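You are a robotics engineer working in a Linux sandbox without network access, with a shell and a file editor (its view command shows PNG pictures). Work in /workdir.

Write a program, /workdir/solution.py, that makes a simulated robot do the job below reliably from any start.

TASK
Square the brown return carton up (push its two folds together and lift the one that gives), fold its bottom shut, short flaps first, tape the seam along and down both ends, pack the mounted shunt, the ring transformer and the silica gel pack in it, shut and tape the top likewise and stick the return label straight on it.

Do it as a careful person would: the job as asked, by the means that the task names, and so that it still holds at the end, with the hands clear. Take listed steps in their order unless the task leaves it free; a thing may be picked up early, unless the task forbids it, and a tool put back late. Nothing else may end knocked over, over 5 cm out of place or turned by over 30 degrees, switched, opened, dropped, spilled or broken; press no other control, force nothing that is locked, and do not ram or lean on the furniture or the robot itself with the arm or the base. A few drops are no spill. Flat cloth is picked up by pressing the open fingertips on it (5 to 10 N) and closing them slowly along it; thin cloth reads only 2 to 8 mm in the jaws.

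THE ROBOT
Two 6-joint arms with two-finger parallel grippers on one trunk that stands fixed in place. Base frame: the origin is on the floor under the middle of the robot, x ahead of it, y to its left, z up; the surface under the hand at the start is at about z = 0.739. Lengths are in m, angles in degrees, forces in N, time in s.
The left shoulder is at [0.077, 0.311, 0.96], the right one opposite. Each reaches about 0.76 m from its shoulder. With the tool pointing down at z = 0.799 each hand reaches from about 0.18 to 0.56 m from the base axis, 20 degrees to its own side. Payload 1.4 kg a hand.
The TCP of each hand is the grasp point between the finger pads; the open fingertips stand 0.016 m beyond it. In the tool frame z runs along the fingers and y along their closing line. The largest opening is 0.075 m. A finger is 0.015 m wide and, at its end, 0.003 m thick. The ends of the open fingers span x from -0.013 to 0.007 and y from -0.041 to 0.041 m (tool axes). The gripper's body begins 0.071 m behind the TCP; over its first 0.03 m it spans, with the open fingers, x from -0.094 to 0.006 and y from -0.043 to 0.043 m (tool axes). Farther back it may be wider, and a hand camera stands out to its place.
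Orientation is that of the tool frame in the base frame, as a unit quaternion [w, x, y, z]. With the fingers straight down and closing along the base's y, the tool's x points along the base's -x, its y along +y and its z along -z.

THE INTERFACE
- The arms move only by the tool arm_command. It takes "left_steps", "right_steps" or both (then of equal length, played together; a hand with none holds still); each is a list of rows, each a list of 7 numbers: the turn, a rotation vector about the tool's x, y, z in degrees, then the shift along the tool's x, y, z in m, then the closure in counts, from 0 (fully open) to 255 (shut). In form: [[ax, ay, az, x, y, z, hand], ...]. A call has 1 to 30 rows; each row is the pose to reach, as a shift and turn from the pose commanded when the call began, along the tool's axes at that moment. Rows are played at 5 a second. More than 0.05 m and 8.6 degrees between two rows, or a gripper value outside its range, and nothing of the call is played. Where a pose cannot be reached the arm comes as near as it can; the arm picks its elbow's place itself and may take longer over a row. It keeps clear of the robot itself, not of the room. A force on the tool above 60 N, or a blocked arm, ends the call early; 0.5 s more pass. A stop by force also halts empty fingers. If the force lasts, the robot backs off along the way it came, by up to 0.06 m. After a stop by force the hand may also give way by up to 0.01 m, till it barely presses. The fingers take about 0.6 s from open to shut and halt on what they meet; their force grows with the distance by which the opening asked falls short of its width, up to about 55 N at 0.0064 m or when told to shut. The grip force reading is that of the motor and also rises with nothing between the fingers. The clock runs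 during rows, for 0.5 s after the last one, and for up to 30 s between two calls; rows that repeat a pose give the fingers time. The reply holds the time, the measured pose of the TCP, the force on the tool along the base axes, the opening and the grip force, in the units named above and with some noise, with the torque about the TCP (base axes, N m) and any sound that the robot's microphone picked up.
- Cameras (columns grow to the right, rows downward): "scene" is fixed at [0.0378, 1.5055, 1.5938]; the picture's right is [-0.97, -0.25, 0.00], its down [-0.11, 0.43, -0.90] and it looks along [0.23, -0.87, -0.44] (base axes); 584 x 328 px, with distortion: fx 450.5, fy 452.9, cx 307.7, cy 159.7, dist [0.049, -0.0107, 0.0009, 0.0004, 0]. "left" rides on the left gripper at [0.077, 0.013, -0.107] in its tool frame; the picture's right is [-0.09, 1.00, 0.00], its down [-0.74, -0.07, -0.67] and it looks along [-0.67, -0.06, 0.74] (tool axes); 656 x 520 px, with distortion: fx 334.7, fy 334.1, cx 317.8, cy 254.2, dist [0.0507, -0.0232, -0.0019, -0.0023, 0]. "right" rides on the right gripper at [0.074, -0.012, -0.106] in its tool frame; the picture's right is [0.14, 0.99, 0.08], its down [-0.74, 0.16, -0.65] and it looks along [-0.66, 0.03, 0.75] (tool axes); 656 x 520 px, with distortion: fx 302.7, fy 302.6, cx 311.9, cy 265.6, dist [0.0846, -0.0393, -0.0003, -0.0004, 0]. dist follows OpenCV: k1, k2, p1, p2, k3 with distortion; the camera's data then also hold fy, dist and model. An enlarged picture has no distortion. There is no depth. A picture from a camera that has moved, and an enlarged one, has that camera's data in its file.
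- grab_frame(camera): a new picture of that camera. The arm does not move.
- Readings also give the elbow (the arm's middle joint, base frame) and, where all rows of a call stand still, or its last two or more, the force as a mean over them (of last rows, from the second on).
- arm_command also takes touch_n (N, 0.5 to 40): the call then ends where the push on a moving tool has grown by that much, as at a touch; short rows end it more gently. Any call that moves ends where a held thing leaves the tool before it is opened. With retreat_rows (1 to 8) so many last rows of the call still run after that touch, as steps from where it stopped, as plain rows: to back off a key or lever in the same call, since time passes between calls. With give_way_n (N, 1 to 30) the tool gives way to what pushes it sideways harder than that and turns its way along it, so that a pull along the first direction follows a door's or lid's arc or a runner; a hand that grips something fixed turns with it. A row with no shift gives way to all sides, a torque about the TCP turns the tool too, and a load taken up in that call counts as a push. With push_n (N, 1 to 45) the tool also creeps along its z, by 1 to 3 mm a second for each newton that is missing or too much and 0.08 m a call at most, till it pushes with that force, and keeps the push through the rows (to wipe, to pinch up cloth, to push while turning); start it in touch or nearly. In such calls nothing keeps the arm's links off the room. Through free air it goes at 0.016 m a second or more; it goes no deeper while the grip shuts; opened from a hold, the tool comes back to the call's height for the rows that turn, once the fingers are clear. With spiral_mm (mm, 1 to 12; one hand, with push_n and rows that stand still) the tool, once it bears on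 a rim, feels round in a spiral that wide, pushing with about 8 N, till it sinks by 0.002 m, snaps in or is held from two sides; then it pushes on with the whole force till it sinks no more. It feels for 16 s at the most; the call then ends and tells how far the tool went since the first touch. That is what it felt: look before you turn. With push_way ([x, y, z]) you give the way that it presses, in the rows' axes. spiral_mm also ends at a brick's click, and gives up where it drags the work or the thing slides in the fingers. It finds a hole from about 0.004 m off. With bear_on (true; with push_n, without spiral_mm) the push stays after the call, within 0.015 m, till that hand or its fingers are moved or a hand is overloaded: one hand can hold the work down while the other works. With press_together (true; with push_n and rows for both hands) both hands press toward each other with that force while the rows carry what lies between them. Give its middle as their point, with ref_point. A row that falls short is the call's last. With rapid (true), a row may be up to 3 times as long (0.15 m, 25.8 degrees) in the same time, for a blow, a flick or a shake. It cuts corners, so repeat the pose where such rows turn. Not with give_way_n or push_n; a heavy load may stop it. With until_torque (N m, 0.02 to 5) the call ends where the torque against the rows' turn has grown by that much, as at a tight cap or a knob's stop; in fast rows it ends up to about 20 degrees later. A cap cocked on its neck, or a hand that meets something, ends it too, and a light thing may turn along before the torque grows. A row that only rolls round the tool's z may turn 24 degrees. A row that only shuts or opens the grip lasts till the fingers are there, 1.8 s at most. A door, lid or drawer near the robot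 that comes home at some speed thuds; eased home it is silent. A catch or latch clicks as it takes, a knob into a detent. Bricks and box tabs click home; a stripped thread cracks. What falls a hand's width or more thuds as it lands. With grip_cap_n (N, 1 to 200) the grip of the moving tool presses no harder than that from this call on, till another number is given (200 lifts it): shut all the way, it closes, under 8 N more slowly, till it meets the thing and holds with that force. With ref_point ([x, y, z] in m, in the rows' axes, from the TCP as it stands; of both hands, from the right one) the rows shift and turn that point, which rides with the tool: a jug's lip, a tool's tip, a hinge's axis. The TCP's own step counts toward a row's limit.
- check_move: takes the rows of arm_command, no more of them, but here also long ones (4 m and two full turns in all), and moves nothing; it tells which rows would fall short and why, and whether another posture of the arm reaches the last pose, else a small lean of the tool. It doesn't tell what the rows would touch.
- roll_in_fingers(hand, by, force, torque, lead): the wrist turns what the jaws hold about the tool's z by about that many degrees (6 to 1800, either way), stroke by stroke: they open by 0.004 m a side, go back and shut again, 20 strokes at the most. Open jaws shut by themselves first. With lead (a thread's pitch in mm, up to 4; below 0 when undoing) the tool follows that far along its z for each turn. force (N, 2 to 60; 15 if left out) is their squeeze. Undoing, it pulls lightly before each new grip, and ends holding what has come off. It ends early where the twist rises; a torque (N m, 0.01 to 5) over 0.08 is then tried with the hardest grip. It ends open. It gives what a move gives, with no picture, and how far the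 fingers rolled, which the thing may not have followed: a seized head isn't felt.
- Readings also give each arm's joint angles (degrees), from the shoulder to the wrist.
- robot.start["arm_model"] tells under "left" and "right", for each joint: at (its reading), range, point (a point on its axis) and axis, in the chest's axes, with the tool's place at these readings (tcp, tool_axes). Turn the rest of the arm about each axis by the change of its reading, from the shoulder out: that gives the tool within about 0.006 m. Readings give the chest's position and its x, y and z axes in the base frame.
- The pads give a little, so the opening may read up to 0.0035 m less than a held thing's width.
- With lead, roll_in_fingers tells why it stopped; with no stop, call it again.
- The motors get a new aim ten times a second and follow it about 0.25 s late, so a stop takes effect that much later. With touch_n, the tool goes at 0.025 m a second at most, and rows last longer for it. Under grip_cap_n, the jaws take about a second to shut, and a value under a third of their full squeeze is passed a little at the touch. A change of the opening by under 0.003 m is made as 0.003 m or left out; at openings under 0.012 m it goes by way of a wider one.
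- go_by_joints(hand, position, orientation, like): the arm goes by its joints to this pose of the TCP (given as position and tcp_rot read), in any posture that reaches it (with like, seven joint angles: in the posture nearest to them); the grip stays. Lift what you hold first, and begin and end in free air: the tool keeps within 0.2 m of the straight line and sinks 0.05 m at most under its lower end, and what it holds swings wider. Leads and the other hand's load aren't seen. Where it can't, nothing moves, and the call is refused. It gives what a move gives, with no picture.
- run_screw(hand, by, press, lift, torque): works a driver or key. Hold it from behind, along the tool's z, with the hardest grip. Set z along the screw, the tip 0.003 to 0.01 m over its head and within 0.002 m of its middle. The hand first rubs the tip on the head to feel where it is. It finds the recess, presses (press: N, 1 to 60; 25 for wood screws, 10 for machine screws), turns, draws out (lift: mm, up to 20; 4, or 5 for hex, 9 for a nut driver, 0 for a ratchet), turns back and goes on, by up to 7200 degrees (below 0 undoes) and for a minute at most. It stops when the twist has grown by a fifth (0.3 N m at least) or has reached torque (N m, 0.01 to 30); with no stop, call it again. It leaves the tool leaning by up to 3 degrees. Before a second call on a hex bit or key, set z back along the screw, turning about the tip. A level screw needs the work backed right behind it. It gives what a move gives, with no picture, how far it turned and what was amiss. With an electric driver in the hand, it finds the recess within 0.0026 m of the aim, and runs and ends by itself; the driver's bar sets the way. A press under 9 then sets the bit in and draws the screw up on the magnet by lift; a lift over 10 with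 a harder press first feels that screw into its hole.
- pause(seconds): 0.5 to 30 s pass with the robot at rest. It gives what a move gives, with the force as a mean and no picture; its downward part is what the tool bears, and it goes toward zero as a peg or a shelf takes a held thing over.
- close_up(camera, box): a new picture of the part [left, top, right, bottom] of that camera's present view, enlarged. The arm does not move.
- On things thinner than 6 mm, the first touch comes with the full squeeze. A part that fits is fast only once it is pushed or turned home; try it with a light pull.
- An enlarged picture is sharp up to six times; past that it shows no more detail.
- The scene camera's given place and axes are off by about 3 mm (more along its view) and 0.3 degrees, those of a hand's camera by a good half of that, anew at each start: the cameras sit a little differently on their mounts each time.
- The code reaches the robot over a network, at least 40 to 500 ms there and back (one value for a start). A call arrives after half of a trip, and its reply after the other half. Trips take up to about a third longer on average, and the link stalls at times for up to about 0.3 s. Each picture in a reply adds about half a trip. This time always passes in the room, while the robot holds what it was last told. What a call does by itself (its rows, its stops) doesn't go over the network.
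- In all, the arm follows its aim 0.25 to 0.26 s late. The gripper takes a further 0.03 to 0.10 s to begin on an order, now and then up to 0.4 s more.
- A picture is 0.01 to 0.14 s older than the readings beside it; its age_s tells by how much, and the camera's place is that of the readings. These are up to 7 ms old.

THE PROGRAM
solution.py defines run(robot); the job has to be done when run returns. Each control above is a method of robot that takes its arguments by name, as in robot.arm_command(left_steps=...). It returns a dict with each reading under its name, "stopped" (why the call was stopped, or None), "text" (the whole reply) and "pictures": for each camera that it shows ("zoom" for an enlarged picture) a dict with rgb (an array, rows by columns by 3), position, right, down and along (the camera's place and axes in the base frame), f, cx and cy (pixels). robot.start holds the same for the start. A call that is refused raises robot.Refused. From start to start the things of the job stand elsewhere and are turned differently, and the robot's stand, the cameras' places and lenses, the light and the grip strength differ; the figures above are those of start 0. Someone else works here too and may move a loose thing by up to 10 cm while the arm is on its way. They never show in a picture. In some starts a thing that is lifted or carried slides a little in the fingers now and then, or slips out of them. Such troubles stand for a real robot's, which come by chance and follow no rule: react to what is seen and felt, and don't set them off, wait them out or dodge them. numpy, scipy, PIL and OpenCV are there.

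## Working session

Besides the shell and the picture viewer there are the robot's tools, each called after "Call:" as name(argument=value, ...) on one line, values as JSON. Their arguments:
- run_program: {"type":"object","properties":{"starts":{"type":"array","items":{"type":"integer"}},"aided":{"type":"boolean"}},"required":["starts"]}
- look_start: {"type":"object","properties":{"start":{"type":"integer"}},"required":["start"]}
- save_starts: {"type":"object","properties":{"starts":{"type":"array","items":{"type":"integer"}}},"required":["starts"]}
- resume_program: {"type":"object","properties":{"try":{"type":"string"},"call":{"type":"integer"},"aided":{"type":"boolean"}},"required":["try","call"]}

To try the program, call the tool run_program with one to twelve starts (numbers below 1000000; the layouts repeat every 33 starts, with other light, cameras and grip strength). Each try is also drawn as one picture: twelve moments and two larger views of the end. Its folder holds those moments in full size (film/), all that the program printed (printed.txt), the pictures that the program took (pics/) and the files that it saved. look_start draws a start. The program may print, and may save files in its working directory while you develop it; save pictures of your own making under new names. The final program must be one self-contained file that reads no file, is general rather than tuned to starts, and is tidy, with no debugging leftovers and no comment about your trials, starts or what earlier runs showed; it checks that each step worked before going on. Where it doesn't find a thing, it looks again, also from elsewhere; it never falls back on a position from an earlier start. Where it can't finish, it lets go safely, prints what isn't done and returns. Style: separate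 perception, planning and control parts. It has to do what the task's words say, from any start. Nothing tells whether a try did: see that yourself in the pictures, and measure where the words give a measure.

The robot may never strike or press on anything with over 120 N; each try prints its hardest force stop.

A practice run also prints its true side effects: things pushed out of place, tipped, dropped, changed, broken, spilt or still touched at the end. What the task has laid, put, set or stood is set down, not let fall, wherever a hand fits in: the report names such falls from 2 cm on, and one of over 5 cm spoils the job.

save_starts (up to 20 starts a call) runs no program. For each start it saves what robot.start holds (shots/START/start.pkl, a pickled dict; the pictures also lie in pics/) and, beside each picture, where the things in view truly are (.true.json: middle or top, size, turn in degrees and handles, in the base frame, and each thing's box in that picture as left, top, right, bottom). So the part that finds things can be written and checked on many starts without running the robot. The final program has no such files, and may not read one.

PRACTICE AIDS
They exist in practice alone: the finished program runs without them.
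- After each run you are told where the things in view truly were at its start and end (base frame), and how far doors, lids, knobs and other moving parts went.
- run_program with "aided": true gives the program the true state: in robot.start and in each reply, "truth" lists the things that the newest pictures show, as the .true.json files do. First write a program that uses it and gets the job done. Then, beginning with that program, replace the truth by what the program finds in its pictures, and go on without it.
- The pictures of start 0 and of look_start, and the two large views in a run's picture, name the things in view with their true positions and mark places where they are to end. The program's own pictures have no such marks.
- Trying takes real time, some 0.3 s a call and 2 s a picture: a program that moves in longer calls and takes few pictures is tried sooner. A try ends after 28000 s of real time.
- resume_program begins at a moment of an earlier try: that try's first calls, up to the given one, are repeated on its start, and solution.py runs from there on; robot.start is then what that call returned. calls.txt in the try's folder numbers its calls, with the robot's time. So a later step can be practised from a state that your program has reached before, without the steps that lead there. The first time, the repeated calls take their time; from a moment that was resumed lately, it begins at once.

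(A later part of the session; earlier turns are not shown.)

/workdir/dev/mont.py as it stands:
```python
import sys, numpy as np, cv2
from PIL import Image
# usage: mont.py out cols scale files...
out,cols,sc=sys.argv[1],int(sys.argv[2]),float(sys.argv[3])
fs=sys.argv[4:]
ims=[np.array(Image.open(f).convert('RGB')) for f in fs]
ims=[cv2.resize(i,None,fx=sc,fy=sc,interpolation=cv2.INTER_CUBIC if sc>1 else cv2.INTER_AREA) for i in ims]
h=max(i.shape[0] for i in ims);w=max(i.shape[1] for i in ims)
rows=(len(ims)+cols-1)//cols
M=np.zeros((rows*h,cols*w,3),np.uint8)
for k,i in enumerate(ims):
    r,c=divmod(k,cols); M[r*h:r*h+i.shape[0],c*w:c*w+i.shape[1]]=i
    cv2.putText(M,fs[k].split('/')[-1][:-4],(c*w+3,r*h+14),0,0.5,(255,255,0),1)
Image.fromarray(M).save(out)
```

```bash
cd /workdir && cat src/c_vision.py src/e_planning.py
```

```text
# ======================================================================== perception: pictures and edge fitting


class View:
    """A picture with its camera. `free` marks the pixels that the robot does not hide."""

    def __init__(self, camera, picture, pose, joints=None):
        self.camera, self.rgb, self.pose, self.joints = camera, picture['rgb'], pose, joints
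        self.f = np.array([picture['f'], picture.get('fy', picture['f'])])
        self.c = np.array([picture['cx'], picture['cy']])
        self.dist = np.array(picture.get('dist', np.zeros(5)), float)
        self.free = np.ones(self.rgb.shape[:2], np.uint8)
        log = np.log(cv2.GaussianBlur(self.rgb.astype(np.float32), (0, 0), 0.8) + 6)
        self.colour = np.dstack([log[..., :2].mean(2), log[..., 0] - log[..., 1], log[..., 1] - log[..., 2]])
        self.grey = self.tint = self.card = None

    def _pixels(self, d):
        z = np.maximum(d[..., 2], 1e-3)
        x, y = np.clip(d[..., 0] / z, -3, 3), np.clip(d[..., 1] / z, -3, 3)
        k1, k2, p1, p2, k3 = self.dist
        r2 = np.minimum(x * x + y * y, 2.2)
        k = 1 + r2 * (k1 + r2 * (k2 + r2 * k3))
        return self.c + self.f * np.stack([x * k + 2 * p1 * x * y + p2 * (r2 + 2 * x * x),
                                           y * k + p1 * (r2 + 2 * y * y) + 2 * p2 * x * y], -1)

    def project(self, points):
        return self._pixels(self.pose.local(points))

    def depth(self, points):
        return self.pose.local(points)[..., 2]

    def rays(self, pixels):
        pixels = np.asarray(pixels, float)
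        d = np.concatenate([(pixels - self.c) / self.f, np.ones(pixels.shape[:-1] + (1,))], -1)
        for _ in range(4):
            d[..., :2] += (pixels - self._pixels(d)) / self.f
        return d @ self.pose.R.T

    def on_plane(self, pixels, height):
        d = self.rays(pixels)
        return self.pose.p + d * ((height - self.pose.p[2]) / np.minimum(d[..., 2], -1e-3))[..., None]

    def hide(self, points, grow=4):
        """Mark the convex hull of these points as hidden."""
        points = points[self.depth(points) > 0.01]
        if len(points) > 2:
            hull = cv2.convexHull(self.project(points).astype(np.int32))
            cv2.fillConvexPoly(self.free, hull, 0)
            cv2.polylines(self.free, [hull], True, 0, 2 * grow)

    def hide_balls(self, centres, radii):
        for pixel, depth, radius in zip(self.project(centres), self.depth(centres), radii):
            if depth > radius:
                cv2.circle(self.free, tuple(int(c) for c in pixel), int(self.f[0] * (radius + 0.008) / depth), 0, -1)

    @staticmethod
    def sample(image, pixels):
        shape = pixels.shape[:-1]
        grid = pixels.reshape(-1, shape[-1], 2).astype(np.float32)
        values = cv2.remap(image, grid[..., 0], grid[..., 1], cv2.INTER_LINEAR, borderMode=cv2.BORDER_CONSTANT)
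        return values.reshape(shape + image.shape[2:])

    def sees(self, points):
        return (self.depth(points) > 0.03) & (self.sample(self.free, self.project(points)) > 0)

    def balance(self, grey=None, tint=None):
        """Find the hue of the table and of the card, unless they are given, and how like card each pixel is."""
        colours = self.colour[self.free > 0][::7]
        hues = colours[colours[:, 0] > np.percentile(colours[:, 0], 35), 1:]
        if grey is None:
            counts, a, b = np.histogram2d(*hues.T, bins=40, range=[[-.3, .3]] * 2)
            i, j = np.unravel_index(cv2.GaussianBlur(counts, (0, 0), 1.5).argmax(), counts.shape)
            grey = np.array([a[i], b[j]]) + 0.0075
        if tint is None:
            brown = hues[np.all((hues - grey > [.1, .15]) & (hues - grey < [.3, .45]), 1)] - grey
            tint = np.median(brown, 0) if len(brown) > 100 else np.array([.19, .29])
        self.grey, self.tint = grey, tint
        hue = self.colour[..., 1:] - grey
        along, off = hue @ tint / (tint @ tint), np.abs(hue @ [tint[1], -tint[0]]) / norm(tint)
        self.card = (ramp(along, .4, .7) * ramp(along, 1.9, 1.6) * ramp(off, .16, .1)).astype(np.float32)


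def ramp(value, zero, one):
    return np.clip((value - zero) / (one - zero), 0, 1)


AGAINST_ROOM, AGAINST_CUT, AGAINST_CARD = range(3)


def visible_rims(view, panels, spacing=7):
    """Visible points on the rims of the panels' broad faces.

    Gives each point's panel, its place on that, its pixel, the outward normal and what lies beyond it."""
    index, local, along, inward = [], [], [], []
    for b, (c, R, h) in enumerate(zip(panels.C, panels.R, panels.H)):
        to_camera = view.pose.p - c
        for axis, s in itertools.product((0, 1), (-1, 1)):
            n = int(np.clip(2 * h[axis] * view.f[0] / norm(to_camera) / spacing, 3, 30))
            place = np.zeros((n, 3))
            place[:, axis] = (np.arange(n) + 0.5) / n * 1.9 - 0.95
            place[:, 1 - axis], place[:, 2] = s, np.sign(to_camera @ R[:, 2])
            index += [b] * n
            local.append(place)
            along += [R[:, axis]] * n
            inward += [-s * R[:, 1 - axis]] * n
    index, local = np.array(index), np.vstack(local)
    points = panels.points(index, local)
    pixels = view.project(points)
    normal = unit(view.project(points + 1e-3 * np.array(along)) - pixels) @ [[0, 1], [-1, 0]]
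    normal *= -np.sign(((view.project(points + 1e-3 * np.array(inward)) - pixels) * normal).sum(1))[:, None]
    keep = view.sees(points)
    index, local, pixels, normal, points = (a[keep] for a in (index, local, pixels, normal, points))
    if not keep.any():
        return index, local, pixels, normal, index
    t_in, panel, axis_in, face_in = panels.cast(view.pose.p, view.rays(pixels - 2 * normal))
    t_out, _, axis_out, face_out = panels.cast(view.pose.p, view.rays(pixels + 1.2 * normal))
    flush = (axis_out == 2) & ((face_in * face_out).sum(1) > 0.94) & (np.abs(t_out - view.depth(points)) < 0.008)
    keep = np.isfinite(t_in) & (panel == index) & (axis_in == 2) & ~flush
    beyond = np.where(np.isinf(t_out), AGAINST_ROOM, np.where(axis_out != 2, AGAINST_CUT, AGAINST_CARD))
    return tuple(a[keep] for a in (index, local, pixels, normal, beyond))


def rim_scores(view, pixels, normal, beyond, reach):
    """How much the picture looks like the expected rim, for each point and each offset along its normal."""
    steps = np.arange(-reach - 3, reach + 4.0)
    sideways = np.array([-2, 0, 2.0])[:, None, None] * (normal @ [[0, 1], [-1, 0]])[:, None, None]
    grid = pixels[:, None, None] + steps[:, None] * normal[:, None, None] + sideways
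    colour, card = view.sample(view.colour, grid).mean(1), view.sample(view.card, grid).mean(1)
    free = view.sample(view.free, grid).min(1) > 0
    change = colour[:, 4:-2] - colour[:, 2:-4]
    light, hue = change[..., 0], np.maximum(-change[..., 1] - change[..., 2], 0)
    strength = np.choose(beyond[:, None], [np.hypot(1.5 * hue, 0.5 * light) * (1 - 0.8 * card[:, 6:]),
                                           np.maximum(-light, 0) + 0.7 * hue, 1.5 * np.abs(light)])
    score = np.minimum(card[:, 1:-5], card[:, :-6]) * strength / (strength + 0.12)
    return np.where(free[:, :-6] & free[:, 6:], score, 0.15)


def best_offsets(slopes, scores, start, rng):
    """The step, in spreads, that brings the most points onto their rims: a narrowing random search."""
    size, reach = slopes.shape[1], scores.shape[1] // 2
    steps, rows = np.arange(-reach, reach + 1.0), np.arange(len(slopes))
    cov = np.linalg.inv(np.eye(size) + slopes.T @ slopes / len(slopes) / (0.5 * reach) ** 2)
    best = mean = np.zeros(size)
    for k in range(14):
        blur = np.exp(-0.5 * ((steps[:, None] - steps) / max(0.8, 0.22 * reach * 0.78 ** k)) ** 2)
        smooth = np.pad(scores ** 2 @ (blur / blur.sum(0) ** 0.7), ((0, 0), (1, 1)))
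        tries = np.vstack([best, mean, rng.multivariate_normal(mean, cov, 400, method='cholesky')])
        offsets = np.clip(np.rint(tries @ slopes.T + reach + 1), 0, 2 * reach + 2).astype(int)
        top = tries[np.argsort(0.5 * ((tries + start) ** 2).sum(1) - smooth[rows, offsets].sum(1))[:40]]
        best, mean, cov = top[0], top[:20].mean(0), 0.6 * np.cov(top.T).reshape(size, size) + 0.35 * cov
    return best


class Fit:
    """Parameters that bring a model's rims onto the edges in some pictures.

    model(x) gives the panels for each view. `share` is the part of the `count` rim points that found an edge."""

    def __init__(self, views, model, spread, reaches=(30, 10, 4), seed=0):
        spread, rng = np.asarray(spread, float), np.random.default_rng(seed)
        size = len(spread)
        self.x, self.cov, self.share, self.count = np.zeros(size), np.diag(spread ** 2), 0.0, 0
        for stage, reach in enumerate(reaches + (3,)):
            panels, nudged = model(self.x), [model(self.x + 0.01 * spread * e) for e in np.eye(size)]
            slopes, scores = [], []
            for k, view in enumerate(views):
                index, local, pixels, normal, beyond = visible_rims(view, panels[k])
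                if len(index):
                    moved = np.array([view.project(m[k].points(index, local)) for m in nudged])
                    slopes.append(100 * ((moved - pixels) * normal).sum(2).T)
                    scores.append(rim_scores(view, pixels, normal, beyond, reach))
            if not slopes:
                self.share, self.count = 0.0, 0
                return
            slopes, scores, start = np.vstack(slopes), np.vstack(scores), self.x / spread
            step = best_offsets(slopes, scores, start, rng) if stage < len(reaches) else np.zeros(size)
            steps = np.arange(-reach, reach + 1.0)
            for _ in range(5):
                near = scores ** 3 * np.exp(-0.5 * ((steps - (slopes @ step)[:, None]) / 1.5) ** 2)
                total = near.sum(1)
                target, weight = near @ steps / (total + 1e-9), 0.5 * total / (total + 0.1)
                information = slopes.T @ (slopes * weight[:, None]) + np.eye(size)
                step = np.linalg.solve(information, slopes.T @ (weight * target) - start)
            self.x = self.x + step * spread
            self.cov = np.linalg.inv(information) * np.outer(spread, spread)
            self.share, self.count = float((weight > 0.25).mean()), len(slopes)


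def nudge(x, about):
    """The motion by x[:3] with a turn of x[3:6] degrees about a point."""
    return Pose(np.zeros(3)).turned(turn_matrix(x[3:6]), about) + x[:3]


class Calibration:
    """The errors of both arms and of the scene camera, found from pictures of the flat carton."""

    SCENE_SPREAD = np.array([.003, .003, .006, .3, .3, .3])
    JITTER = np.diag(np.array([.001] * 3 + [.17] * 3) ** 2)

    def __init__(self, start):
        self.arms = {h: ArmModel(h, read_pose(start, h).inverse() * camera_pose(start['pictures'][h])) for h in HANDS}
        self.scene_given, self.scene_error = camera_pose(start['pictures']['scene']), np.zeros(6)
        self.sightings = []

    def camera(self, name, joints=None):
        if name == 'scene':
            return self.scene_given * Pose(self.scene_error[:3], turn_matrix(self.scene_error[3:]))
        return self.arms[name].tool(joints) * self.arms[name].camera_mount()

    def sight(self, view, carton, spread, reaches):
        """Measure where the camera is against the flat carton. Tells whether that worked."""
        flat = carton_panels(2).at(carton)
        fits = [Fit([view], lambda x: [flat.at(nudge(x, view.pose.p))], spread, reaches, seed) for seed in range(2)]
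        fit = max(fits, key=lambda f: f.share * f.count)
        if fit.share < 0.7 or fit.count < 40:
            return False
        seen = nudge(fit.x, view.pose.p) * carton
        weight = np.linalg.cholesky(np.linalg.inv(2 * fit.cov + self.JITTER)).T @ np.kron(np.eye(2), seen.R)
        self.sightings.append((view.camera, view.joints, seen.inverse() * view.pose, weight))
        return True

    def solve(self, carton):
        """Fit all errors and the carton's place. Gives that place and the misfit of each sighting."""
        spread = np.concatenate([ArmModel.SPREAD, ArmModel.SPREAD, self.SCENE_SPREAD, [.1, .1, .02, 20]])
        mean = np.concatenate([ArmModel.MEAN, ArmModel.MEAN, np.zeros(10)])

        def unpack(z):
            x = mean + z * spread
            self.arms['left'].x, self.arms['right'].x, self.scene_error = x[:18], x[18:36], x[36:42]
            return Pose(carton.p + x[42:45], rot(Z, x[45]) @ carton.R)

        def misfits(z):
            to_carton, rows = unpack(z).inverse(), []
            for name, joints, seen, weight in self.sightings:
                expected = to_carton * self.camera(name, joints)
                rows.append(weight @ np.concatenate([expected.p - seen.p, turn_vector(expected.R @ seen.R.T)]))
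            return np.array(rows)

        z = least_squares(lambda z: np.concatenate([misfits(z).ravel(), z]), np.zeros(len(spread)), max_nfev=4).x
        misfit = norm(misfits(z))
        return unpack(z), misfit


def read_pose(reply, hand):
    w, x, y, z = reply[hand + '_tcp_rot']
    return Pose(reply[hand + '_position'], Rotation.from_quat([x, y, z, w]).as_matrix())


def camera_pose(picture):
    axes = np.column_stack([picture['right'], picture['down'], picture['along']])
    return Pose(picture['position'], Rotation.from_matrix(axes).as_matrix())


# ======================================================================== planning: clearance and ways

ROBOT_BODY = Boxes.between([-.1, -.5, .825], [.155, .5, .895]) + Boxes.between([-.2, -.07, 0], [.03, .07, 1.8])


class Space:
    """What one arm, with what it holds, has to keep clear of."""

    def __init__(self, model, tool_balls, obstacles, other_balls):
        self.model, self.tool_balls = model, tool_balls
        self.obstacles, self.other_balls = obstacles + ROBOT_BODY, other_balls

    def clearance(self, q):
        centres, radii = arm_balls(self.model, np.atleast_2d(q), self.tool_balls)
        gap = (self.obstacles.distance(centres) - radii).min(1)
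        if self.other_balls is not None:
            others, other_radii = self.other_balls
            square = (centres ** 2).sum(2)[..., None] + (others ** 2).sum(1) - 2 * centres @ others.T
            gap = np.minimum(gap, (np.sqrt(np.maximum(square, 0)) - radii[:, None] - other_radii).min((1, 2)) - 0.01)
        return gap

    def find_way(self, start, goal, margin=0.025):
        """Joint angles along a free way: straight if that is free, else by two growing trees."""
        ends = np.array([start, goal])
        end_gaps = np.minimum(self.clearance(ends) - 0.003, margin)

        def free(a, b):
            q = np.linspace(a, b, int(np.abs(b - a).max() / 2.5) + 2)
            from_ends = np.abs(q[:, None] - ends).max(2)
            return np.all(self.clearance(q) >= np.minimum((end_gaps + 0.0012 * np.maximum(from_ends - 2, 0)).min(1), margin))

        if free(start, goal):
            return [start, goal]
        rng = np.random.default_rng(0)
        low = np.maximum(ends.min(0) - [30, 50, 50, 50, 40, 40], JOINT_LOW + [3, 3, 15, 3, 12, 3])
        high = np.minimum(ends.max(0) + [30, 20, 30, 50, 40, 40], JOINT_HIGH - [3, 3, 20, 3, 12, 3])
        trees = [[[start]], [[goal]]]
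        for k in range(1500):
            grown, other = trees[k % 2], trees[1 - k % 2]
            target = rng.uniform(low, high)
            branch = min(grown, key=lambda b: norm(b[-1] - target))
            node = branch[-1] + (target - branch[-1]) * min(1, rng.uniform(10, 60) / norm(target - branch[-1]))
            if not free(branch[-1], node):
                continue
            grown.append(branch + [node])
            meeting = min(other, key=lambda b: norm(b[-1] - node))
            if free(node, meeting[-1]):
                way = grown[-1] + meeting[::-1]
                return shorten(way if k % 2 == 0 else way[::-1], free, rng)
        raise Failure('no free way for the %s arm' % self.model.hand)


def shorten(way, free, rng):
    for _ in range(30):
        if len(way) < 3:
            break
        i, j = sorted(rng.choice(len(way) - 1, 2, replace=False))
        a, b = (way[k] + rng.choice([rng.uniform(), end]) * (way[k + 1] - way[k]) for k, end in ((i, 0), (j, 1)))
        if free(a, b):
            way = way[:i + 1] + [a, b] + way[j + 1:]
            way = [q for k, q in enumerate(way) if k == 0 or norm(q - way[k - 1]) > 1e-6]
    return way
```

```bash
cd /workdir && cat src/f_control.py src/g_job.py
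```

```text
# ======================================================================== control: soft arms in true coordinates

FRICTION_BAND = np.array([.32, 1.1, .72, .85, .72, .72])
JOINT_BIAS = np.array([0, .12, .12, .05, 0, 0])
OPEN, SHUT = 0, 255


def closure(opening):
    return int(np.clip(round(255 * (1 - opening / FULL_OPENING)), 0, 255))


class Step:
    """A tool pose to reach, with the closure and the force that the tool is to exert there (None: as before)."""

    def __init__(self, pose, grip=None, force=None):
        self.pose, self.grip, self.force = pose, grip, force


class Arm:
    """One arm's state: its readings, the pose it was told, and the true pose and force that this aims at."""

    def __init__(self, hand, model, reply):
        self.hand, self.model = hand, model
        self.read(reply)
        self.told, self.aim, self.grip = read_pose(reply, hand), self.q, closure(self.opening)
        self.force, self.spring, self.band = np.zeros(3), np.zeros(6), FRICTION_BAND.copy()
        self.bearing, self.load_balls = False, np.zeros((0, 4))

    def read(self, reply):
        pose = read_pose(reply, self.hand)
        self.q = inverse(self.hand, pose.p, pose.R)
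        self.opening, self.felt = reply[self.hand + '_grip_width'], np.array(reply[self.hand + '_force'])

    @property
    def pose(self):
        return self.model.tool(self.q)

    @property
    def goal(self):
        return self.model.tool(self.aim)

    def told_joints(self):
        return inverse(self.hand, self.told.p, self.told.R)

    def tool_balls(self):
        return np.vstack([gripper_balls(self.opening), self.load_balls])

    def balls(self):
        centres, radii = arm_balls(self.model, self.q[None], self.tool_balls())
        return centres[0], radii

    def joint_torques(self, q, force):
        p, _, points, axes = self.model.chain(q)
        return (np.cross(p[..., None, :] - points, force[..., None, :]) * axes).sum(-1)

    def exerted(self):
        """The force that the joints' springs put on the tool, friction included."""
        per_newton = self.joint_torques(np.tile(self.q, (3, 1)), np.eye(3)).T
        torque = np.radians(self.told_joints() - self.q + JOINT_BIAS) * JOINT_STIFFNESS
        scale = 1 / (self.band * JOINT_STIFFNESS)
        return np.linalg.lstsq(per_newton * scale[:, None], torque * scale, rcond=None)[0]

    def sample(self, steps, counts):
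        """Joint angles, closures and forces of the rows that lead through these steps."""
        poses, grips, forces, pose, grip, force = [], [], [], self.goal, self.grip, self.force
        for step, count in zip(steps, counts):
            grip = grip if step.grip is None else step.grip
            new_force = force if step.force is None else np.asarray(step.force, float)
            for share in np.arange(1, count + 1) / count:
                poses.append(pose.towards(step.pose, share))
                grips.append(grip)
                forces.append(force + share * (new_force - force))
            pose, force = step.pose, new_force
        q = self.model.joints(poses)
        if np.any((q < JOINT_LOW) | (q > JOINT_HIGH)):
            raise Failure('a pose is out of the %s arm\'s reach' % self.hand)
        return q, grips, np.array(forces)

    def lead(self, q, forces):
        """Joint angles to ask for, so that the arm gets to q against its friction and exerts these forces."""
        springs = np.degrees(self.joint_torques(q, forces) / JOINT_STIFFNESS)
        at = self.aim if self.bearing else self.q
        slack = np.clip(self.told_joints() - self.spring - at + JOINT_BIAS, -self.band, self.band)
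        asked = []
        for target in q:
            moves = np.abs(target - at) > 0.12
            slack = np.where(moves, self.band * np.sign(target - at), 0.75 * slack)
            at = np.where(moves, target, at)
            asked.append(at + slack - JOINT_BIAS)
        return np.clip(asked + springs, JOINT_LOW + 0.3, JOINT_HIGH - 0.3), springs


class Control:
    """Moves the arms and takes pictures."""

    def __init__(self, robot):
        self.robot, self.calibration = robot, Calibration(robot.start)
        self.arms = {h: Arm(h, self.calibration.arms[h], robot.start) for h in HANDS}
        self.hues = {}

    def __getitem__(self, hand):
        return self.arms[hand]

    def _take(self, reply):
        for arm in self.arms.values():
            arm.read(reply)
        return reply

    def _rows(self, asked, grips):
        """Tool poses for these joint angles, with more rows put in where a step would be too long."""
        rows, last = {h: [] for h in asked}, {h: self[h].told for h in asked}
        poses = {h: [Pose(p, R) for p, R in zip(*forward(h, q)[:2])] for h, q in asked.items()}
        for k in range(len(next(iter(asked.values())))):
            parts = 1 + int(max(max(norm(poses[h][k].p - last[h].p) / 0.048, last[h].angle_to(poses[h][k]) / 8.3)
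                                for h in asked))
            for h in asked:
                rows[h] += [(last[h].towards(poses[h][k], (j + 1) / parts), grips[h][k], k) for j in range(parts)]
                last[h] = poses[h][k]
        return rows

    def _play(self, plans, hold=1, **options):
        """Play rows of (joint angles, closures, forces) for one or both hands. Tells whether they ran to the end."""
        asked, springs, grips = {}, {}, {}
        for h, (q, grip, force) in plans.items():
            asked[h], springs[h] = self[h].lead(q, force)
            grips[h] = grip
        rows = {h: r + r[-1:] * hold for h, r in self._rows(asked, grips).items()}
        for first in range(0, len(next(iter(rows.values()))), 30):
            part = {h: r[first:first + 30] for h, r in rows.items()}
            steps = {h + '_steps': [[*map(float, turn_vector(self[h].told.R.T @ pose.R)),
                                     *map(float, self[h].told.local(pose.p)), int(grip)] for pose, grip, _ in r]
                     for h, r in part.items()}
            reply = self._take(self.robot.arm_command(**steps, **options))
            for h, r in part.items():
                arm = self[h]
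                pose, arm.grip, k = self._stop_place(arm, r, reply) if reply['stopped'] else r[-1]
                arm.told, arm.aim, arm.force, arm.spring = pose, plans[h][0][k], plans[h][2][k], springs[h][k]
                if reply['stopped']:
                    arm.aim, arm.force, arm.spring = arm.q, np.zeros(3), np.zeros(6)
            if reply['stopped']:
                return False
        return True

    @staticmethod
    def _stop_place(arm, rows, reply):
        """After a stop the robot keeps the point of the rows' line that is nearest to where the tool is."""
        found = re.search(r'row (\d+)', reply['stopped'])
        played = rows[:int(found.group(1))] if found else rows
        at, options = read_pose(reply, arm.hand).p, []
        for before, (pose, grip, k) in zip([arm.told] + [row[0] for row in played], played):
            line = pose.p - before.p
            share = np.clip((at - before.p) @ line / (line @ line + 1e-12), 0, 1)
            options.append((before.towards(pose, share), grip, k))
        return min(options[::-1], key=lambda option: norm(option[0].p - at))

    def move(self, ways, pace=0.015, hold=1, **options):
        """Move in straight lines, `pace` metres a row. `ways` gives each hand equally many poses or steps."""
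        ways = {h: [s if isinstance(s, Step) else Step(s) for s in way] for h, way in ways.items()}
        counts = []
        for h, way in ways.items():
            poses = [self[h].goal] + [s.pose for s in way]
            forces = list(itertools.accumulate([s.force for s in way], lambda a, b: a if b is None else b,
                                               initial=self[h].force))
            counts.append([max(norm(b.p - a.p) / pace, a.angle_to(b) / min(6, 300 * pace), norm(np.subtract(g, f)) / 2, 1)
                           for a, b, f, g in zip(poses, poses[1:], forces, forces[1:])])
        counts = np.ceil(np.max(counts, 0) - 1e-6).astype(int)
        return self._play({h: self[h].sample(way, counts) for h, way in ways.items()}, hold, **options)

    def go(self, hand, *way, **options):
        return self.move({hand: way}, **options)

    def settle(self, hand, pose=None, within=0.0015, tries=3):
        """Go to a pose in free air and correct what is left."""
        pose = pose or self[hand].goal
        for _ in range(tries):
            if norm(self[hand].pose.p - pose.p) < within and norm(self[hand].goal.p - pose.p) < within:
                break
            self.go(hand, pose, pace=0.006)

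    def touch(self, hand, way, distance, force=3.0):
        """Move along a direction until the tool meets something. Tells whether it did."""
        start = self[hand].goal
        self.go(hand, start + 0.005 * way, pace=0.003, hold=0)
        return not self.go(hand, start + distance * way, pace=0.004, hold=0, touch_n=force)

    def follow(self, hand, way):
        """Go along a way given by joint angles."""
        rows = []
        for a, b in zip(way, way[1:]):
            line = forward(hand, np.linspace(a, b, 9))
            length = norm(np.diff(line[0], axis=0)).sum()
            count = int(max(length / 0.036, norm(b - a) / 7.5)) + 1
            rows += list(np.linspace(a, b, count + 1)[1:])
        before = rows[-2] if len(rows) > 1 else way[0]
        rows[-1:] = [before + share * (rows[-1] - before) for share in (0.55, 0.87, 1)]
        arm = self[hand]
        arm.bearing = False
        if not self._play({hand: (np.array(rows), [arm.grip] * len(rows), np.tile(arm.force, (len(rows), 1)))}):
            raise Failure('the %s arm met something on its way' % hand)

    def grip(self, hand, value, **options):
        arm = self[hand]
        arm.grip = value
        self._take(self.robot.arm_command(**{hand + '_steps': [[0.0] * 6 + [int(value)]] * 3}, **options))
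        return arm.opening

    def pause(self, seconds=0.5):
        self._take(self.robot.pause(seconds=seconds))

    def look(self, camera, box=None):
        """A new picture, or an enlarged part of one, with the robot's own parts marked as hidden."""
        if box is None:
            picture = self.robot.grab_frame(camera=camera)['pictures'][camera]
        else:
            picture = self.robot.close_up(camera=camera, box=[int(c) for c in box])['pictures']['zoom']
        return self.view(camera, picture, box is not None)

    def view(self, camera, picture, enlarged=False):
        joints, given = None, camera_pose(picture)
        if camera == 'scene':
            pose = self.calibration.camera(camera) * self.calibration.scene_given.inverse() * given
        else:
            arm = self[camera]
            tool = read_pose_of(arm) if enlarged else given * arm.model.mount.inverse()
            joints = inverse(camera, tool.p, tool.R)
            pose = self.calibration.camera(camera, joints) * (tool * arm.model.mount).inverse() * given
        view = View(camera, picture, pose, joints)
        for hand, arm in self.arms.items():
            if hand == camera:
                for hull in gripper_hulls(arm.opening):
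                    view.hide(arm.model.tool(joints)(hull))
            else:
                view.hide_balls(*arm.balls())
        view.balance(*self.hues.get(camera, ()))
        return view


def read_pose_of(arm):
    return Pose(*forward(arm.hand, arm.q)[:2])


# ======================================================================== the job

DOWN = frame(-Z, x=-X)


class Workcell:
    """The robot, with what it knows of the things around it."""

    def __init__(self, robot):
        self.bot = Control(robot)
        self.table = 0.74
        self.things = {'beyond reach': Boxes.between([.68, -1, .7], [1.2, 1, 1.03])}
        self.carton = None

    def space(self, hand, ignore=(), opening=None, alone=False):
        arm = self.bot[hand]
        obstacles = sum((b for name, b in self.things.items() if name not in ignore), Boxes())
        if 'table' not in ignore:
            obstacles += Boxes.between([-1, -2, 0], [2, 2, self.table])
        balls = arm.tool_balls() if opening is None else np.vstack([gripper_balls(opening), arm.load_balls])
        return Space(arm.model, balls, obstacles, None if alone else self.bot[OTHER[hand]].balls())

    def travel(self, hand, pose, ignore=()):
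        """Take the tool to a pose by a free way."""
        arm = self.bot[hand]
        goal = arm.model.joints([pose])[0]
        if joint_margin(goal) < -6:
            raise Failure('a pose is out of the %s arm\'s reach' % hand)
        self.bot.follow(hand, self.space(hand, ignore).find_way(arm.q, goal))

    def rest(self, hand):
        self.travel(hand, Pose([0.26, 0.42 * SIDE[hand], 1.0], rot(Z, 20 * SIDE[hand]) @ DOWN))

    def outlooks(self, hand, target, distances, lowest=35, count=1500, margin=0.04, tilt=14):
        """Tool poses, and their joint angles, from which this hand's camera has a point in its free view."""
        rng, arm, poses = np.random.default_rng(1), self.bot[hand], []
        to_tool = arm.model.mount.inverse()
        for _ in range(count):
            way = rot(Z, rng.uniform(0, 360)) @ rot(Y, -rng.uniform(lowest, 90)) @ X
            axes = frame(-way, x=rng.normal(size=3)) @ rot(X, -float(tilt))
            poses.append(Pose(target + rng.uniform(*distances) * way, axes) * to_tool)
        q = arm.model.joints(poses)
        good = np.flatnonzero(joint_margin(q) > 6)
        good = good[self.space(hand).clearance(q[good]) > margin]
        return [poses[k] for k in good], q[good]

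    def calibrate(self, views=7):
        """Find the arms' and cameras' errors from pictures of the flat carton in many postures."""
        calibration = self.bot.calibration
        for hand in HANDS:
            self.rest(OTHER[hand])
            self.bot.grip(hand, SHUT)
            poses, q = self.outlooks(hand, self.carton([0.075, 0, 0.01]), (0.3, 0.4))
            chosen = [int(np.argmin(norm(q - self.bot[hand].q)))]
            while len(chosen) < views:
                chosen.append(int(np.argmax(norm((q[:, None] - q[chosen]) * [2, 1.5, 1.5, 1, 1, .6]).min(1))))
            for n in range(views):
                k = min(chosen, key=lambda k: norm(q[k] - self.bot[hand].q))
                chosen.remove(k)
                self.travel(hand, self.bot[hand].model.tool(q[k]))
                view = self.bot.look(hand)
                wide = not any(s[0] == hand for s in calibration.sightings)
                spread, reaches = ([.01] * 3 + [3.5] * 3, (60, 15, 4)) if wide else ([.008] * 3 + [2] * 3, (35, 10, 4))
                if calibration.sight(view, self.carton, spread, reaches):
                    self.carton, misfit = calibration.solve(self.carton)
                    self.bot.hues.setdefault(hand, (view.grey, view.tint))
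                    print('CAL', hand, np.round(misfit, 1), self.carton.p)
        self.table = self.carton.p[2] - CARD / 2
```

```bash
cd /workdir && cat dev/hooks.py dev/e1.py dev/b.sh dev/build.sh dev/dry.py dev/show.sh dev/d.py
```

```text
# ---- dev hooks
import pickle, io, os, time
np.set_printoptions(precision=4,suppress=True,linewidth=170)
class Spy:
    def __init__(s,robot):
        s.r=robot; s.start=robot.start; s.Refused=robot.Refused; s.truth={}; s.fresh={}; s.n=0; s.log=[]; s.time=0; s.note(robot.start)
    def note(s,o):
        if o.get('truth') is not None and o.get('pictures'):
            s.fresh={t['name'].replace('brown return carton ',''):t for t in o['truth']}; s.truth.update(s.fresh)
        s.time=o.get('time',s.time)
        for k in o:
            if k not in('text','pictures','truth','stopped') and not k.startswith(('left_','right_','chest','time','arm_model','taken')) and 'allow a turn' not in k and 'of its own' not in k and 'stopped in row' not in k: print('NOTE',s.n,k,str(o[k])[:150])
        if o.get('stopped') and 'as was asked' not in o['stopped'] and 'changed by as much' not in o['stopped']: print('STOP',s.n,o['stopped'][:150])
        return o
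    def __getattr__(s,k):
        f=getattr(s.r,k)
        def g(**kw):
            s.n+=1; o=s.note(f(**kw)); s.log.append((s.n,k,kw,{a:b for a,b in o.items() if a not in('pictures','truth')})); return o
        return g
class _P(pickle.Pickler):
    def persistent_id(s,o):
        if isinstance(o,Spy): return '@robot'
        if isinstance(o,type) and globals().get(o.__name__) is o and o.__module__==Spy.__module__: return o.__name__
def checkpoint(job,name):
    spy=job.bot.robot; job.bot.pause(0.5)
    with open(name+'.ckpt','wb') as f: _P(f).dump((job,spy.truth,spy.n,spy.scene))
    print('CHECKPOINT',name,'call',spy.n,'t',spy.time)
def restore(spy,path):
    class U(pickle.Unpickler):
        def persistent_load(s,k): return spy if k=='@robot' else globals()[k]
    job,truth,spy.n,spy.scene=U(io.BytesIO(path) if isinstance(path,bytes) else open(path,'rb')).load(); spy.truth={**truth,**spy.truth}; return job
def true_boxes(job):
    for k,t in job.bot.robot.truth.items():
        if k in('mounted shunt','ring transformer','silica gel pack','red tape gun','label feeder'):
            job.things[k]=Boxes(t['centre'],rot(Z,t['yaw']),np.array(t['size'])/2)
def true_carton(spy):
    T=spy.truth['brown return carton']; return Pose(T['centre'],rot(Z,T['yaw']))
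def state(job,tag='',at=None,r=0.3,cam='scene'):
    spy=job.bot.robot
    if cam=='scene':
        c=spy.scene; v=View('scene',c,camera_pose(c)); p=np.array(spy.truth['brown return carton']['centre'])+[0,-0.03,0.07] if at is None else np.array(at)
        u,w=v.project(p); k=min(291,c['f']/v.depth(p)*r); u=np.clip(u,k,583-k); w=np.clip(w,k*.56,327-k*.56)
        spy.close_up(camera='scene',box=[int(a) for a in(max(0,u-k),max(0,w-k*.56),min(583,u+k),min(327,w+k*.56))])
    else: spy.grab_frame(camera=cam)
    T=spy.fresh.get('brown return carton',{})
    print('STATE',tag,T.get('centre'),T.get('yaw'),T.get('tilt'),' '.join(k.split()[0][0].upper()+k.split()[1][0]+'=%.1f'%v['now'] for k,v in sorted(spy.fresh.items(),key=lambda kv:kv[0].split()[::-1][-2:]) if 'now' in v))
def rep(job,h,tag=''):
    a=job.bot[h]; print(tag,h[0],'p',np.round(a.pose.p,3),'e',np.round((a.pose.p-a.goal.p)*1e3,1),'r',np.round(turn_vector(a.pose.R@a.goal.R.T),1),'F',a.felt,'X',np.round(a.exerted(),1),'w',a.opening)
def begin(robot):
    spy=Spy(robot); spy.scene=robot.start['pictures']['scene']; job=Workcell(spy); true_boxes(job)
    job.carton=true_carton(spy); job.table=job.carton.p[2]-.002; job.things['carton']=carton_panels(2).at(job.carton); return job
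def finish(job): checkpoint(job,'end'); pickle.dump(job.bot.robot.log,open('log.pkl','wb'))
def resume(robot,path):
    job=restore(Spy(robot),'/workdir/runs/'+path+'.ckpt'); job.bot._take(robot.start); return job
def finger(tip,R,w=0.):
    "tool pose whose lower finger's inner tip edge is at tip"
    return Pose(tip-R@(TIP-Y*np.sign(R[2,1])*w/2),R)
PANEL_NAMES=['brown return carton','right wall','back wall','left wall']+[w+' '+e+' flap' for e in('bottom','top') for w in('front','right','back','left')]
def true_state(job,start=9):
    "pose, opening, flaps from the newest truth, in the job's gauge"
    spy=job.bot.robot
    if not hasattr(job,'gauge'):
        import json
        T=[t for t in json.load(open('/workdir/shots/%d/pics/000_scene.true.json'%start))['things'] if t['name']==PANEL_NAMES[0]][0]
        job.gauge=job.carton*Pose(T['centre'],rot(Z,T['yaw'])).inverse()
    F=spy.fresh; op=[F[k]['now'] if k!='back wall' else 180-F[k]['now'] for k in PANEL_NAMES[1:4] if k in F]; op=op[0] if op else spy.truth['left wall']['now']
    fl=np.array([spy.truth.get(k,{}).get('now',0.) for k in PANEL_NAMES[4:]]); P=carton_panels(op,fl)
    ks=[i for i,k in enumerate(PANEL_NAMES) if k in F]; A=P.C[ks]; B=np.array([F[PANEL_NAMES[i]]['centre'] for i in ks])
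    R=Rotation.align_vectors(B-B.mean(0),A-A.mean(0))[0].as_matrix()
    return job.gauge*Pose(B.mean(0)-R@A.mean(0),R),op,fl
def tip_pose(point,R,way,w=0.):
    d=R.T@way; return Pose(point-R@TIP-way*(abs(d[0])*.0065+abs(d[1])*(w/2+.003)),R)
def choose(job,hand,ways,ignore=(),opening=None,cost=0.,alone=True):
    q=job.bot[hand].model.joints([p for w in ways for p in w]).reshape(len(ways),-1,6)
    m=joint_margin(q).min(1)
    if q.shape[1]>1: m=np.minimum(m,60-np.abs(np.diff(q,axis=1)).max((1,2)))
    good=np.flatnonzero(m>-3)
    if not len(good): raise Failure('nothing reachable for %s: %.1f'%(hand,m.max()))
    gap=job.space(hand,ignore,opening,alone).clearance(q[good].reshape(-1,6)).reshape(len(good),-1).min(1)
    sc=np.minimum(m[good]/15,1)+2*np.minimum(gap/.03,1)-(cost+0*m)[good]; k=sc.argmax()
    if os.getcwd()=='/tmp/dry': print('CHOOSE',hand,len(good),'of',len(ways),'margin %.1f gap %.3f'%(m[good[k]],gap[k]),np.round(q[good[k]][[0,-1]]).tolist())
    return good[k]
def box_frame(C,op): return Pose(C([WIDTH/2*cosd(op),0,.002+WIDTH/2*sind(op)]),C.R)
def quarter(job,B0,B1,force=8.,w=.06,lift=.05):
    b=job.bot; top=job.table+.175
    up0=Pose([*B0.p[:2],max(B0.p[2]+.02,top-.03)],B0.R); up1=Pose([*B1.p[:2],max(B1.p[2]+.02,top-.03)],B1.R)
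    shares=[0,0,.2,.4,.6,.8,1,1]; way=[B0]+[up0.towards(up1,s)+Z*.03*np.sin(np.pi*s) for s in shares[1:-1]]+[B1]
    plans={}
    for h in HANDS:
        s=-np.sign(B0.R[1,0])*SIDE[h]   # inward = s*x
        opts=list(itertools.product(range(0,360,15),(-40,-25,-10,10,25,40),(-40,-25,-10,10,25,40)))
        def mk(phi,l0,l1): return [B*tip_pose(-s*X*(LENGTH/2+CARD),rot(X,float(phi))@frame(s*X,x=Y)@rot(Y,l0+(l1-l0)*t*1.),s*X,w) for B,t in zip(way,shares)]
        ways=[mk(*o) for o in opts]; k=choose(job,h,ways,('carton',),w,np.array([abs(o[1]-o[2])/100 for o in opts])); print(opts[k]); plans[h]=ways[k],s
    for h,(p,s) in plans.items():
        b.grip(h,closure(w)); job.travel(h,p[0]-s*B0.R[:,0]*.025)
    b.move({h:[p[0]-s*B0.R[:,0]*.002] for h,(p,s) in plans.items()},pace=.005)
    b.move({h:[Step(p[0],force=s*B0.R[:,0]*force)] for h,(p,s) in plans.items()},pace=.005); state(job,'squeezed'); rep(job,'left'); rep(job,'right')
    for dz in (.015,.035):
        b.move({h:[p[0]+Z*dz] for h,(p,s) in plans.items()},pace=.005); state(job,'lift'); rep(job,'left'); rep(job,'right')
    for a,e in((1,2),(2,3),(3,4),(4,7),(7,8)):
        b.move({h:[Step(p[k],force=s*way[k].R[:,0]*force) for k in range(a,e)] for h,(p,s) in plans.items()},pace=.012); state(job,'turn'); rep(job,'left'); rep(job,'right')
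    b.move({h:[Step(p[-1],force=0*X),p[-1]-s*B1.R[:,0]*.02] for h,(p,s) in plans.items()},pace=.005); state(job,'released')
def sync(job):
    C,op,fl=true_state(job); job.things['carton']=carton_panels(op,fl).at(C); return box_frame(C,op)
BOX=Pose([0,0,-.077])
def lying(job,xy,yaw,roll,panels):
    B=Pose([*xy,0],rot(Z,float(yaw))@rot(X,-float(roll))); return B+Z*(job.table-panels.at(B).corners()[...,2].min())
def weigh(job,h,P,tag):
    b=job.bot; a=b[h]; out=[]
    for s in (1,-1,1,-1):
        b.go(h,P+Z*.02*s,pace=.008); b.go(h,P,pace=.005,hold=5); out.append([a.felt[2],a.exerted()[2],*(a.told_joints()-a.q)[1:4]])
    print('WEIGH',tag,np.mean(out,0),np.array(out)[:,0])
def roll_up(job,h,B0,xy,yaw,roll0,roll1,fl,end=0,test=False):
    b=job.bot; panels=carton_panels(90,fl).at(BOX); y0=heading(B0.R[:,0]); ss=np.linspace(0,1,10)
    way=[lying(job,B0.p[:2]+s*(xy-B0.p[:2]),y0+s*wrap(yaw-y0),roll0+s*(roll1-roll0),panels)+Z*.003*(0<s<1) for s in ss]
    e=1-2*end; opts=list(itertools.product((-1,1),(10,20,30),(0,10,20),(-30,0,30),(-.03,0,.03))); up=np.sign(B0.R[2,2])
    def G(s,el0,el1,az,x,t):
        el=el0-(el0+el1)*t; return Pose([x,-e*.113,up*.077],rot(X,-e*up*el)@rot(Z,float(az))@frame(e*Y,y=s*Z))
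    ways=[[way[0]*G(*o,0)-e*.05*B0.R[:,1]]+[B*G(*o,t) for B,t in zip(way,ss)]+[way[-1]*G(*o,1)+Z*.045] for o in opts]
    k=choose(job,h,ways,('carton',),.03,np.array([(o[1]+o[2]+abs(o[3])/2)/60+abs(o[4])*8 for o in opts])); print('DBG',opts[k]); w=ways[k]
    b.grip(h,closure(.045)); job.travel(h,w[0]); b.go(h,w[1],pace=.008); print(b.grip(h,SHUT)); state(job,'pinched')
    for i,j in((2,5),(5,8),(8,11)):
        b.go(h,*w[i:j],pace=.012); state(job,'roll')
        if test and j==8:
            P=w[5]+Z*.11; weigh(job,h,P,'with'); state(job,'hang')
    b.grip(h,closure(.035)); b.go(h,w[-1]); state(job,'released')
    if test: weigh(job,h,P,'without')
def run(robot):
    job=resume(robot,'025_start9/sq'); b=job.bot
    job.rest('left'); state(job); B0=sync(job)
    roll_up(job,'right',B0,np.array([.44,.02]),-80,0,90,np.zeros(8),test=True); sync(job)
    finish(job)
#!/bin/bash
cd /workdir; dev/build.sh dev/hooks.py dev/e1.py >/dev/null && python3 dev/dry.py $1
#!/bin/bash
cd /workdir; cat src/*.py > solution.py; for f in "$@"; do cat $f >> solution.py; done; python3 -m py_compile solution.py && echo built
# kinematic dry run of solution.py (checks reach and python errors only)
import sys,re,os,pickle,traceback,io,contextlib,numpy as np
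src=open('/workdir/solution.py').read(); G={'__name__':'sol'}; exec(compile(src,'solution.py','exec'),G); Pose=G['Pose']; Rotation=G['Rotation']
m=re.findall(r"resume\(robot,'(\d+_start(\d+)/\w+)'",src); n=int(m[-1][1]) if m else int(sys.argv[1])
os.makedirs('/tmp/dry',exist_ok=True); os.chdir('/tmp/dry')
class R:
    class Refused(Exception): pass
    def __init__(s):
        s.s0=pickle.load(open('/workdir/shots/%d/start.pkl'%(n%33),'rb')); s.start=s.s0; s.t=0
        s.p={h:G['read_pose'](s.s0,h) for h in G['HANDS']}; s.w={h:.075 for h in s.p}; s.truth=[]
        if m:
            job=G['restore'](G['Spy'](s),'/workdir/runs/'+m[-1][0]+'.ckpt'); s.p={h:job.bot[h].told for h in s.p}; s.truth=list(job.bot.robot.truth.values()); s.w={h:job.bot[h].opening for h in s.p}
        s.start=s.reply(s.s0['pictures'])
    def reply(s,pics={},stopped=None):
        o={'stopped':stopped,'time':s.t,'text':'','pictures':{},'truth':s.truth}
        for h,p in s.p.items():
            q=Rotation.from_matrix(p.R).as_quat(); o.update({h+'_position':p.p,h+'_tcp_rot':q[[3,0,1,2]],h+'_force':[0,0,0],h+'_moment':[0,0,0],h+'_grip_width':s.w[h],h+'_grip_force':0})
        for c in pics:
            P=dict(s.s0['pictures'][c])
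            if c!='scene':
                T=s.p[c]*G['read_pose'](s.s0,c).inverse()*G['camera_pose'](P); P.update(position=T.p,right=T.R[:,0],down=T.R[:,1],along=T.R[:,2])
            o['pictures'][c]=P
        return o
    def arm_command(s,**k):
        for h in s.p:
            if h+'_steps' in k:
                rows=k[h+'_steps']; i=len(rows)*2//3 if 'touch_n' in k else len(rows)-1; r=rows[i]; s.p[h]=s.p[h]*Pose(r[3:6],G['turn_matrix'](r[:3])); s.w[h]=.075*(1-r[6]/255)
        s.t+=len(rows)*.2+.8; return s.reply(stopped='stopped in row %d as was asked'%(i+1) if 'touch_n' in k else None)
    def pause(s,seconds): return s.reply()
    def grab_frame(s,camera): return s.reply([camera])
    def close_up(s,camera,box): o=s.reply([camera]); o['pictures']['zoom']=o['pictures'][camera]; return o
out=io.StringIO()
try:
    r=R()
    with contextlib.redirect_stdout(out): G['run'](r)
    end='DRY OK t=%.0f'%r.t
except Exception: end=''.join(l for l in traceback.format_exc().splitlines(True)[3:] if '~~' not in l and '^^' not in l)[-900:]
print('\n'.join(l[:170] for l in out.getvalue().splitlines() if l.startswith(('CHOOSE','DBG')))); print(end)
#!/bin/bash
# show.sh cols scale [pattern]: montage of the last run's pictures
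cd /workdir; rm -f dev/m.png; d=$(ls -d runs/* | tail -1); python3 dev/mont.py dev/m.png ${1:-4} ${2:-0.7} $(ls $d/pics/*.png | grep -v 000_ | grep -E "${3:-.}")
import sys,glob,json,pickle,time
from PIL import Image
exec(''.join(open(f).read() for f in sorted(glob.glob('/workdir/src/*.py'))))
np.set_printoptions(precision=4,suppress=True,linewidth=170)
def load(f):
    c=json.load(open(f[:-4]+'.json')); c['rgb']=np.array(Image.open(f).convert('RGB')); return c
def view(f):
    c=load(f); return View('scene',c,camera_pose(c))
def save(im,f='/workdir/dev/m.png'): Image.fromarray(im).save(f)
def truth(n):
    T={}
    for f in glob.glob(f'/workdir/shots/{n}/pics/*.true.json'):
        d=json.load(open(f)); d=d.get('things',d) if isinstance(d,dict) else d
        for t in d: T[t['name'].replace('brown return carton ','')]=t
    return T
def mont(ims,cols,sc=1):
    ims=[cv2.resize(i,None,fx=sc,fy=sc,interpolation=cv2.INTER_AREA if sc<1 else cv2.INTER_CUBIC) for i in ims]
    h=max(i.shape[0] for i in ims);w=max(i.shape[1] for i in ims); M=np.zeros((-(-len(ims)//cols)*h,cols*w,3),np.uint8)
    for k,i in enumerate(ims): r,c=divmod(k,cols); M[r*h:r*h+i.shape[0],c*w:c*w+i.shape[1]]=i
    save(M)
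```

View /workdir/start0/pics/000_scene.png

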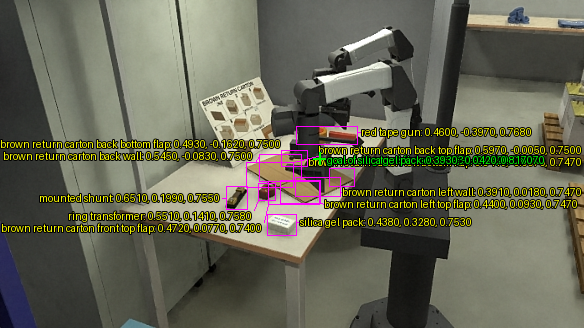

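Call:
resume_program(try="runs/025_start9", call=88, aided=true)

```text
start 9: the program ran to its end; ended at 301 s after 35 calls; force stops 0; side effects: ret carton back bottom is still touched; picture: runs/031_start9/film.png
truly, at the start (base frame, m): brown return carton middle [0.489, 0.125, 0.747], turned -80.0 degrees; mounted shunt middle [0.491, 0.417, 0.76], turned -88.0 degrees; brown return carton inside top [0.441, 0.117, 0.824], turned -80.0 degrees; ring transformer middle [0.707, 0.185, 0.764], turned -98.0 degrees; silica gel pack middle [0.705, 0.329, 0.761], turned 49.0 degrees; return label middle [0.583, -0.429, 0.821], turned -127.0 degrees; brown return carton back bottom flap middle [0.423, -0.038, 0.757], turned to 0.0 degrees (shut 90.0, open 0.0); brown return carton left bottom flap middle [0.395, 0.145, 0.754], turned to 0.0 degrees (shut 90.0, open 0.0); brown return carton front bottom flap middle [0.397, 0.109, 0.747], turned to 0.0 degrees (shut 90.0, open 0.0); brown return carton back wall middle [0.515, -0.022, 0.757], turned to 178.0 degrees (shut 90.0, open 0.0); brown return carton left wall middle [0.483, 0.16, 0.754], turned to 2.0 degrees (shut 90.0, open 0.0); brown return carton left top flap middle [0.572, 0.175, 0.754], turned to 0.0 degrees (shut 90.0, open 0.0); brown return carton back top flap middle [0.608, -0.006, 0.757], turned to 0.0 degrees (shut 90.0, open 0.0); brown return carton front top flap middle [0.582, 0.142, 0.747], turned to 0.0 degrees (shut 90.0, open 0.0); red tape gun middle [0.594, -0.266, 0.775], turned -14.0 degrees
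truly, at the end (base frame, m): brown return carton middle [0.347, 0.029, 0.754], turned -84.0 degrees; mounted shunt middle [0.491, 0.417, 0.76], turned -88.0 degrees; ring transformer middle [0.707, 0.185, 0.764], turned -98.0 degrees; silica gel pack middle [0.705, 0.329, 0.761], turned 49.0 degrees; return label middle [0.583, -0.429, 0.821], turned -127.0 degrees; brown return carton back top flap middle [0.373, -0.004, 0.928], turned to 0.1 degrees (shut 90.0, open 0.0); brown return carton left top flap middle [0.386, 0.129, 0.849], turned to 0.0 degrees (shut 90.0, open 0.0); brown return carton back wall middle [0.289, -0.017, 0.888], turned to 110.9 degrees (shut 90.0, open 0.0); brown return carton right top flap middle [0.41, -0.092, 0.871], turned to 0.0 degrees (shut 90.0, open 0.0); brown return carton front top flap middle [0.43, 0.042, 0.794], turned to 0.9 degrees (shut 90.0, open 0.0); brown return carton left wall middle [0.306, 0.116, 0.81], turned to 69.1 degrees (shut 90.0, open 0.0); brown return carton right wall middle [0.33, -0.105, 0.832], turned to 69.1 degrees (shut 90.0, open 0.0); brown return carton back bottom flap middle [0.205, -0.03, 0.848], turned to 0.5 degrees (shut 90.0, open 0.0); brown return carton left bottom flap middle [0.225, 0.104, 0.771], turned to 0.4 degrees (shut 90.0, open 0.0); brown return carton right bottom flap middle [0.25, -0.118, 0.793], turned to -1.4 degrees (shut 90.0, open 0.0); brown return carton front bottom flap middle [0.263, 0.016, 0.713], turned to 0.3 degrees (shut 90.0, open 0.0)
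truly, parts that move: brown return carton back bottom flap turns from 90 (shut) to 0 (open) degrees: 0 at the start, -12.3 to 2.6 on the way, 0.5 at the end; brown return carton left bottom flap turns from 90 (shut) to 0 (open) degrees: 0 at the start, 0 to 0.4 on the way, 0.4 at the end; brown return carton front bottom flap turns from 90 (shut) to 0 (open) degrees: 0 at the start, 0 to 0.4 on the way, 0.3 at the end; brown return carton back wall turns from 90 (shut) to 0 (open) degrees: 178 at the start, 90.3 to 178 on the way, 110.9 at the end; brown return carton left wall turns from 90 (shut) to 0 (open) degrees: 2 at the start, 2 to 89.7 on the way, 69.1 at the end; brown return carton left top flap turns from 90 (shut) to 0 (open) degrees: 0 at the start, 0 to 0 on the way, 0 at the end; brown return carton back top flap turns from 90 (shut) to 0 (open) degrees: 0 at the start, 0 to 0.1 on the way, 0.1 at the end; brown return carton front top flap turns from 90 (shut) to 0 (open) degrees: 0 at the start, 0 to 0.9 on the way, 0.9 at the end
STATE  [0.491, 0.144, 0.747] -77.0 0 Bb=0.0 Fb=-0.0 Lb=0.4 Rb=0.0 Bt=0.0 Ft=0.1 Rt=-0.0 Bw=92.5 Lw=87.5 Rw=87.5
DBG (1, 20, 20, 30, 0)
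0.0029
STATE pinched [0.498, 0.149, 0.749] -76.0 1 Bb=-12.3 Fb=0.4 Lb=0.4 Rb=0.0 Bt=0.0 Lt=0.0 Rt=-0.0 Bw=90.3 Lw=89.7 Rw=89.7
STATE roll [0.442, 0.123, 0.806] -78.0 28 Bb=-6.1 Fb=0.4 Lb=0.4 Rb=0.0 Bt=0.0 Lt=0.0 Rt=-0.0 Bw=100.9 Lw=79.1 Rw=79.1
STATE roll [0.43, 0.09, 0.842] -79.0 48 Bb=-3.6 Fb=0.4 Lb=0.4 Rb=0.0 Bt=0.0 Lt=0.0 Rt=-0.0 Bw=102.3 Lw=77.7 Rw=77.7
WEIGH with [-1.6     2.284  -0.5691 -1.4643 -1.1831] [ 0.  -4.3  1.6 -3.7]
STATE hang [0.41, 0.099, 0.919] -78.0 43 Bb=-2.1 Fb=0.4 Lb=0.4 Rb=-0.0 Bt=0.0 Lt=0.0 Rt=-0.0 Bw=102.5 Lw=77.5 Rw=77.5
STATE roll [0.427, 0.068, 0.866] -78.0 65 Bb=1.2 Fb=0.4 Lb=0.4 Rb=-0.3 Bt=0.0 Lt=0.0 Rt=0.0 Bw=100.9 Lw=79.1 Rw=79.1
STATE released [0.423, 0.066, 0.865] -77.0 62 Bb=2.6 Fb=0.4 Lb=0.4 Rb=-2.1 Bt=0.0 Lt=0.0 Rt=0.0 Bw=104.5 Lw=75.5 Rw=75.5
WEIGH without [-0.2     1.329  -0.0861 -1.3646  0.4659] [ 3.1 -3.3  2.9 -3.5]
CHECKPOINT end call 123 t 300.5
```

```bash
cd /workdir && dev/show.sh 3 0.75
```

```text
(no output)
```

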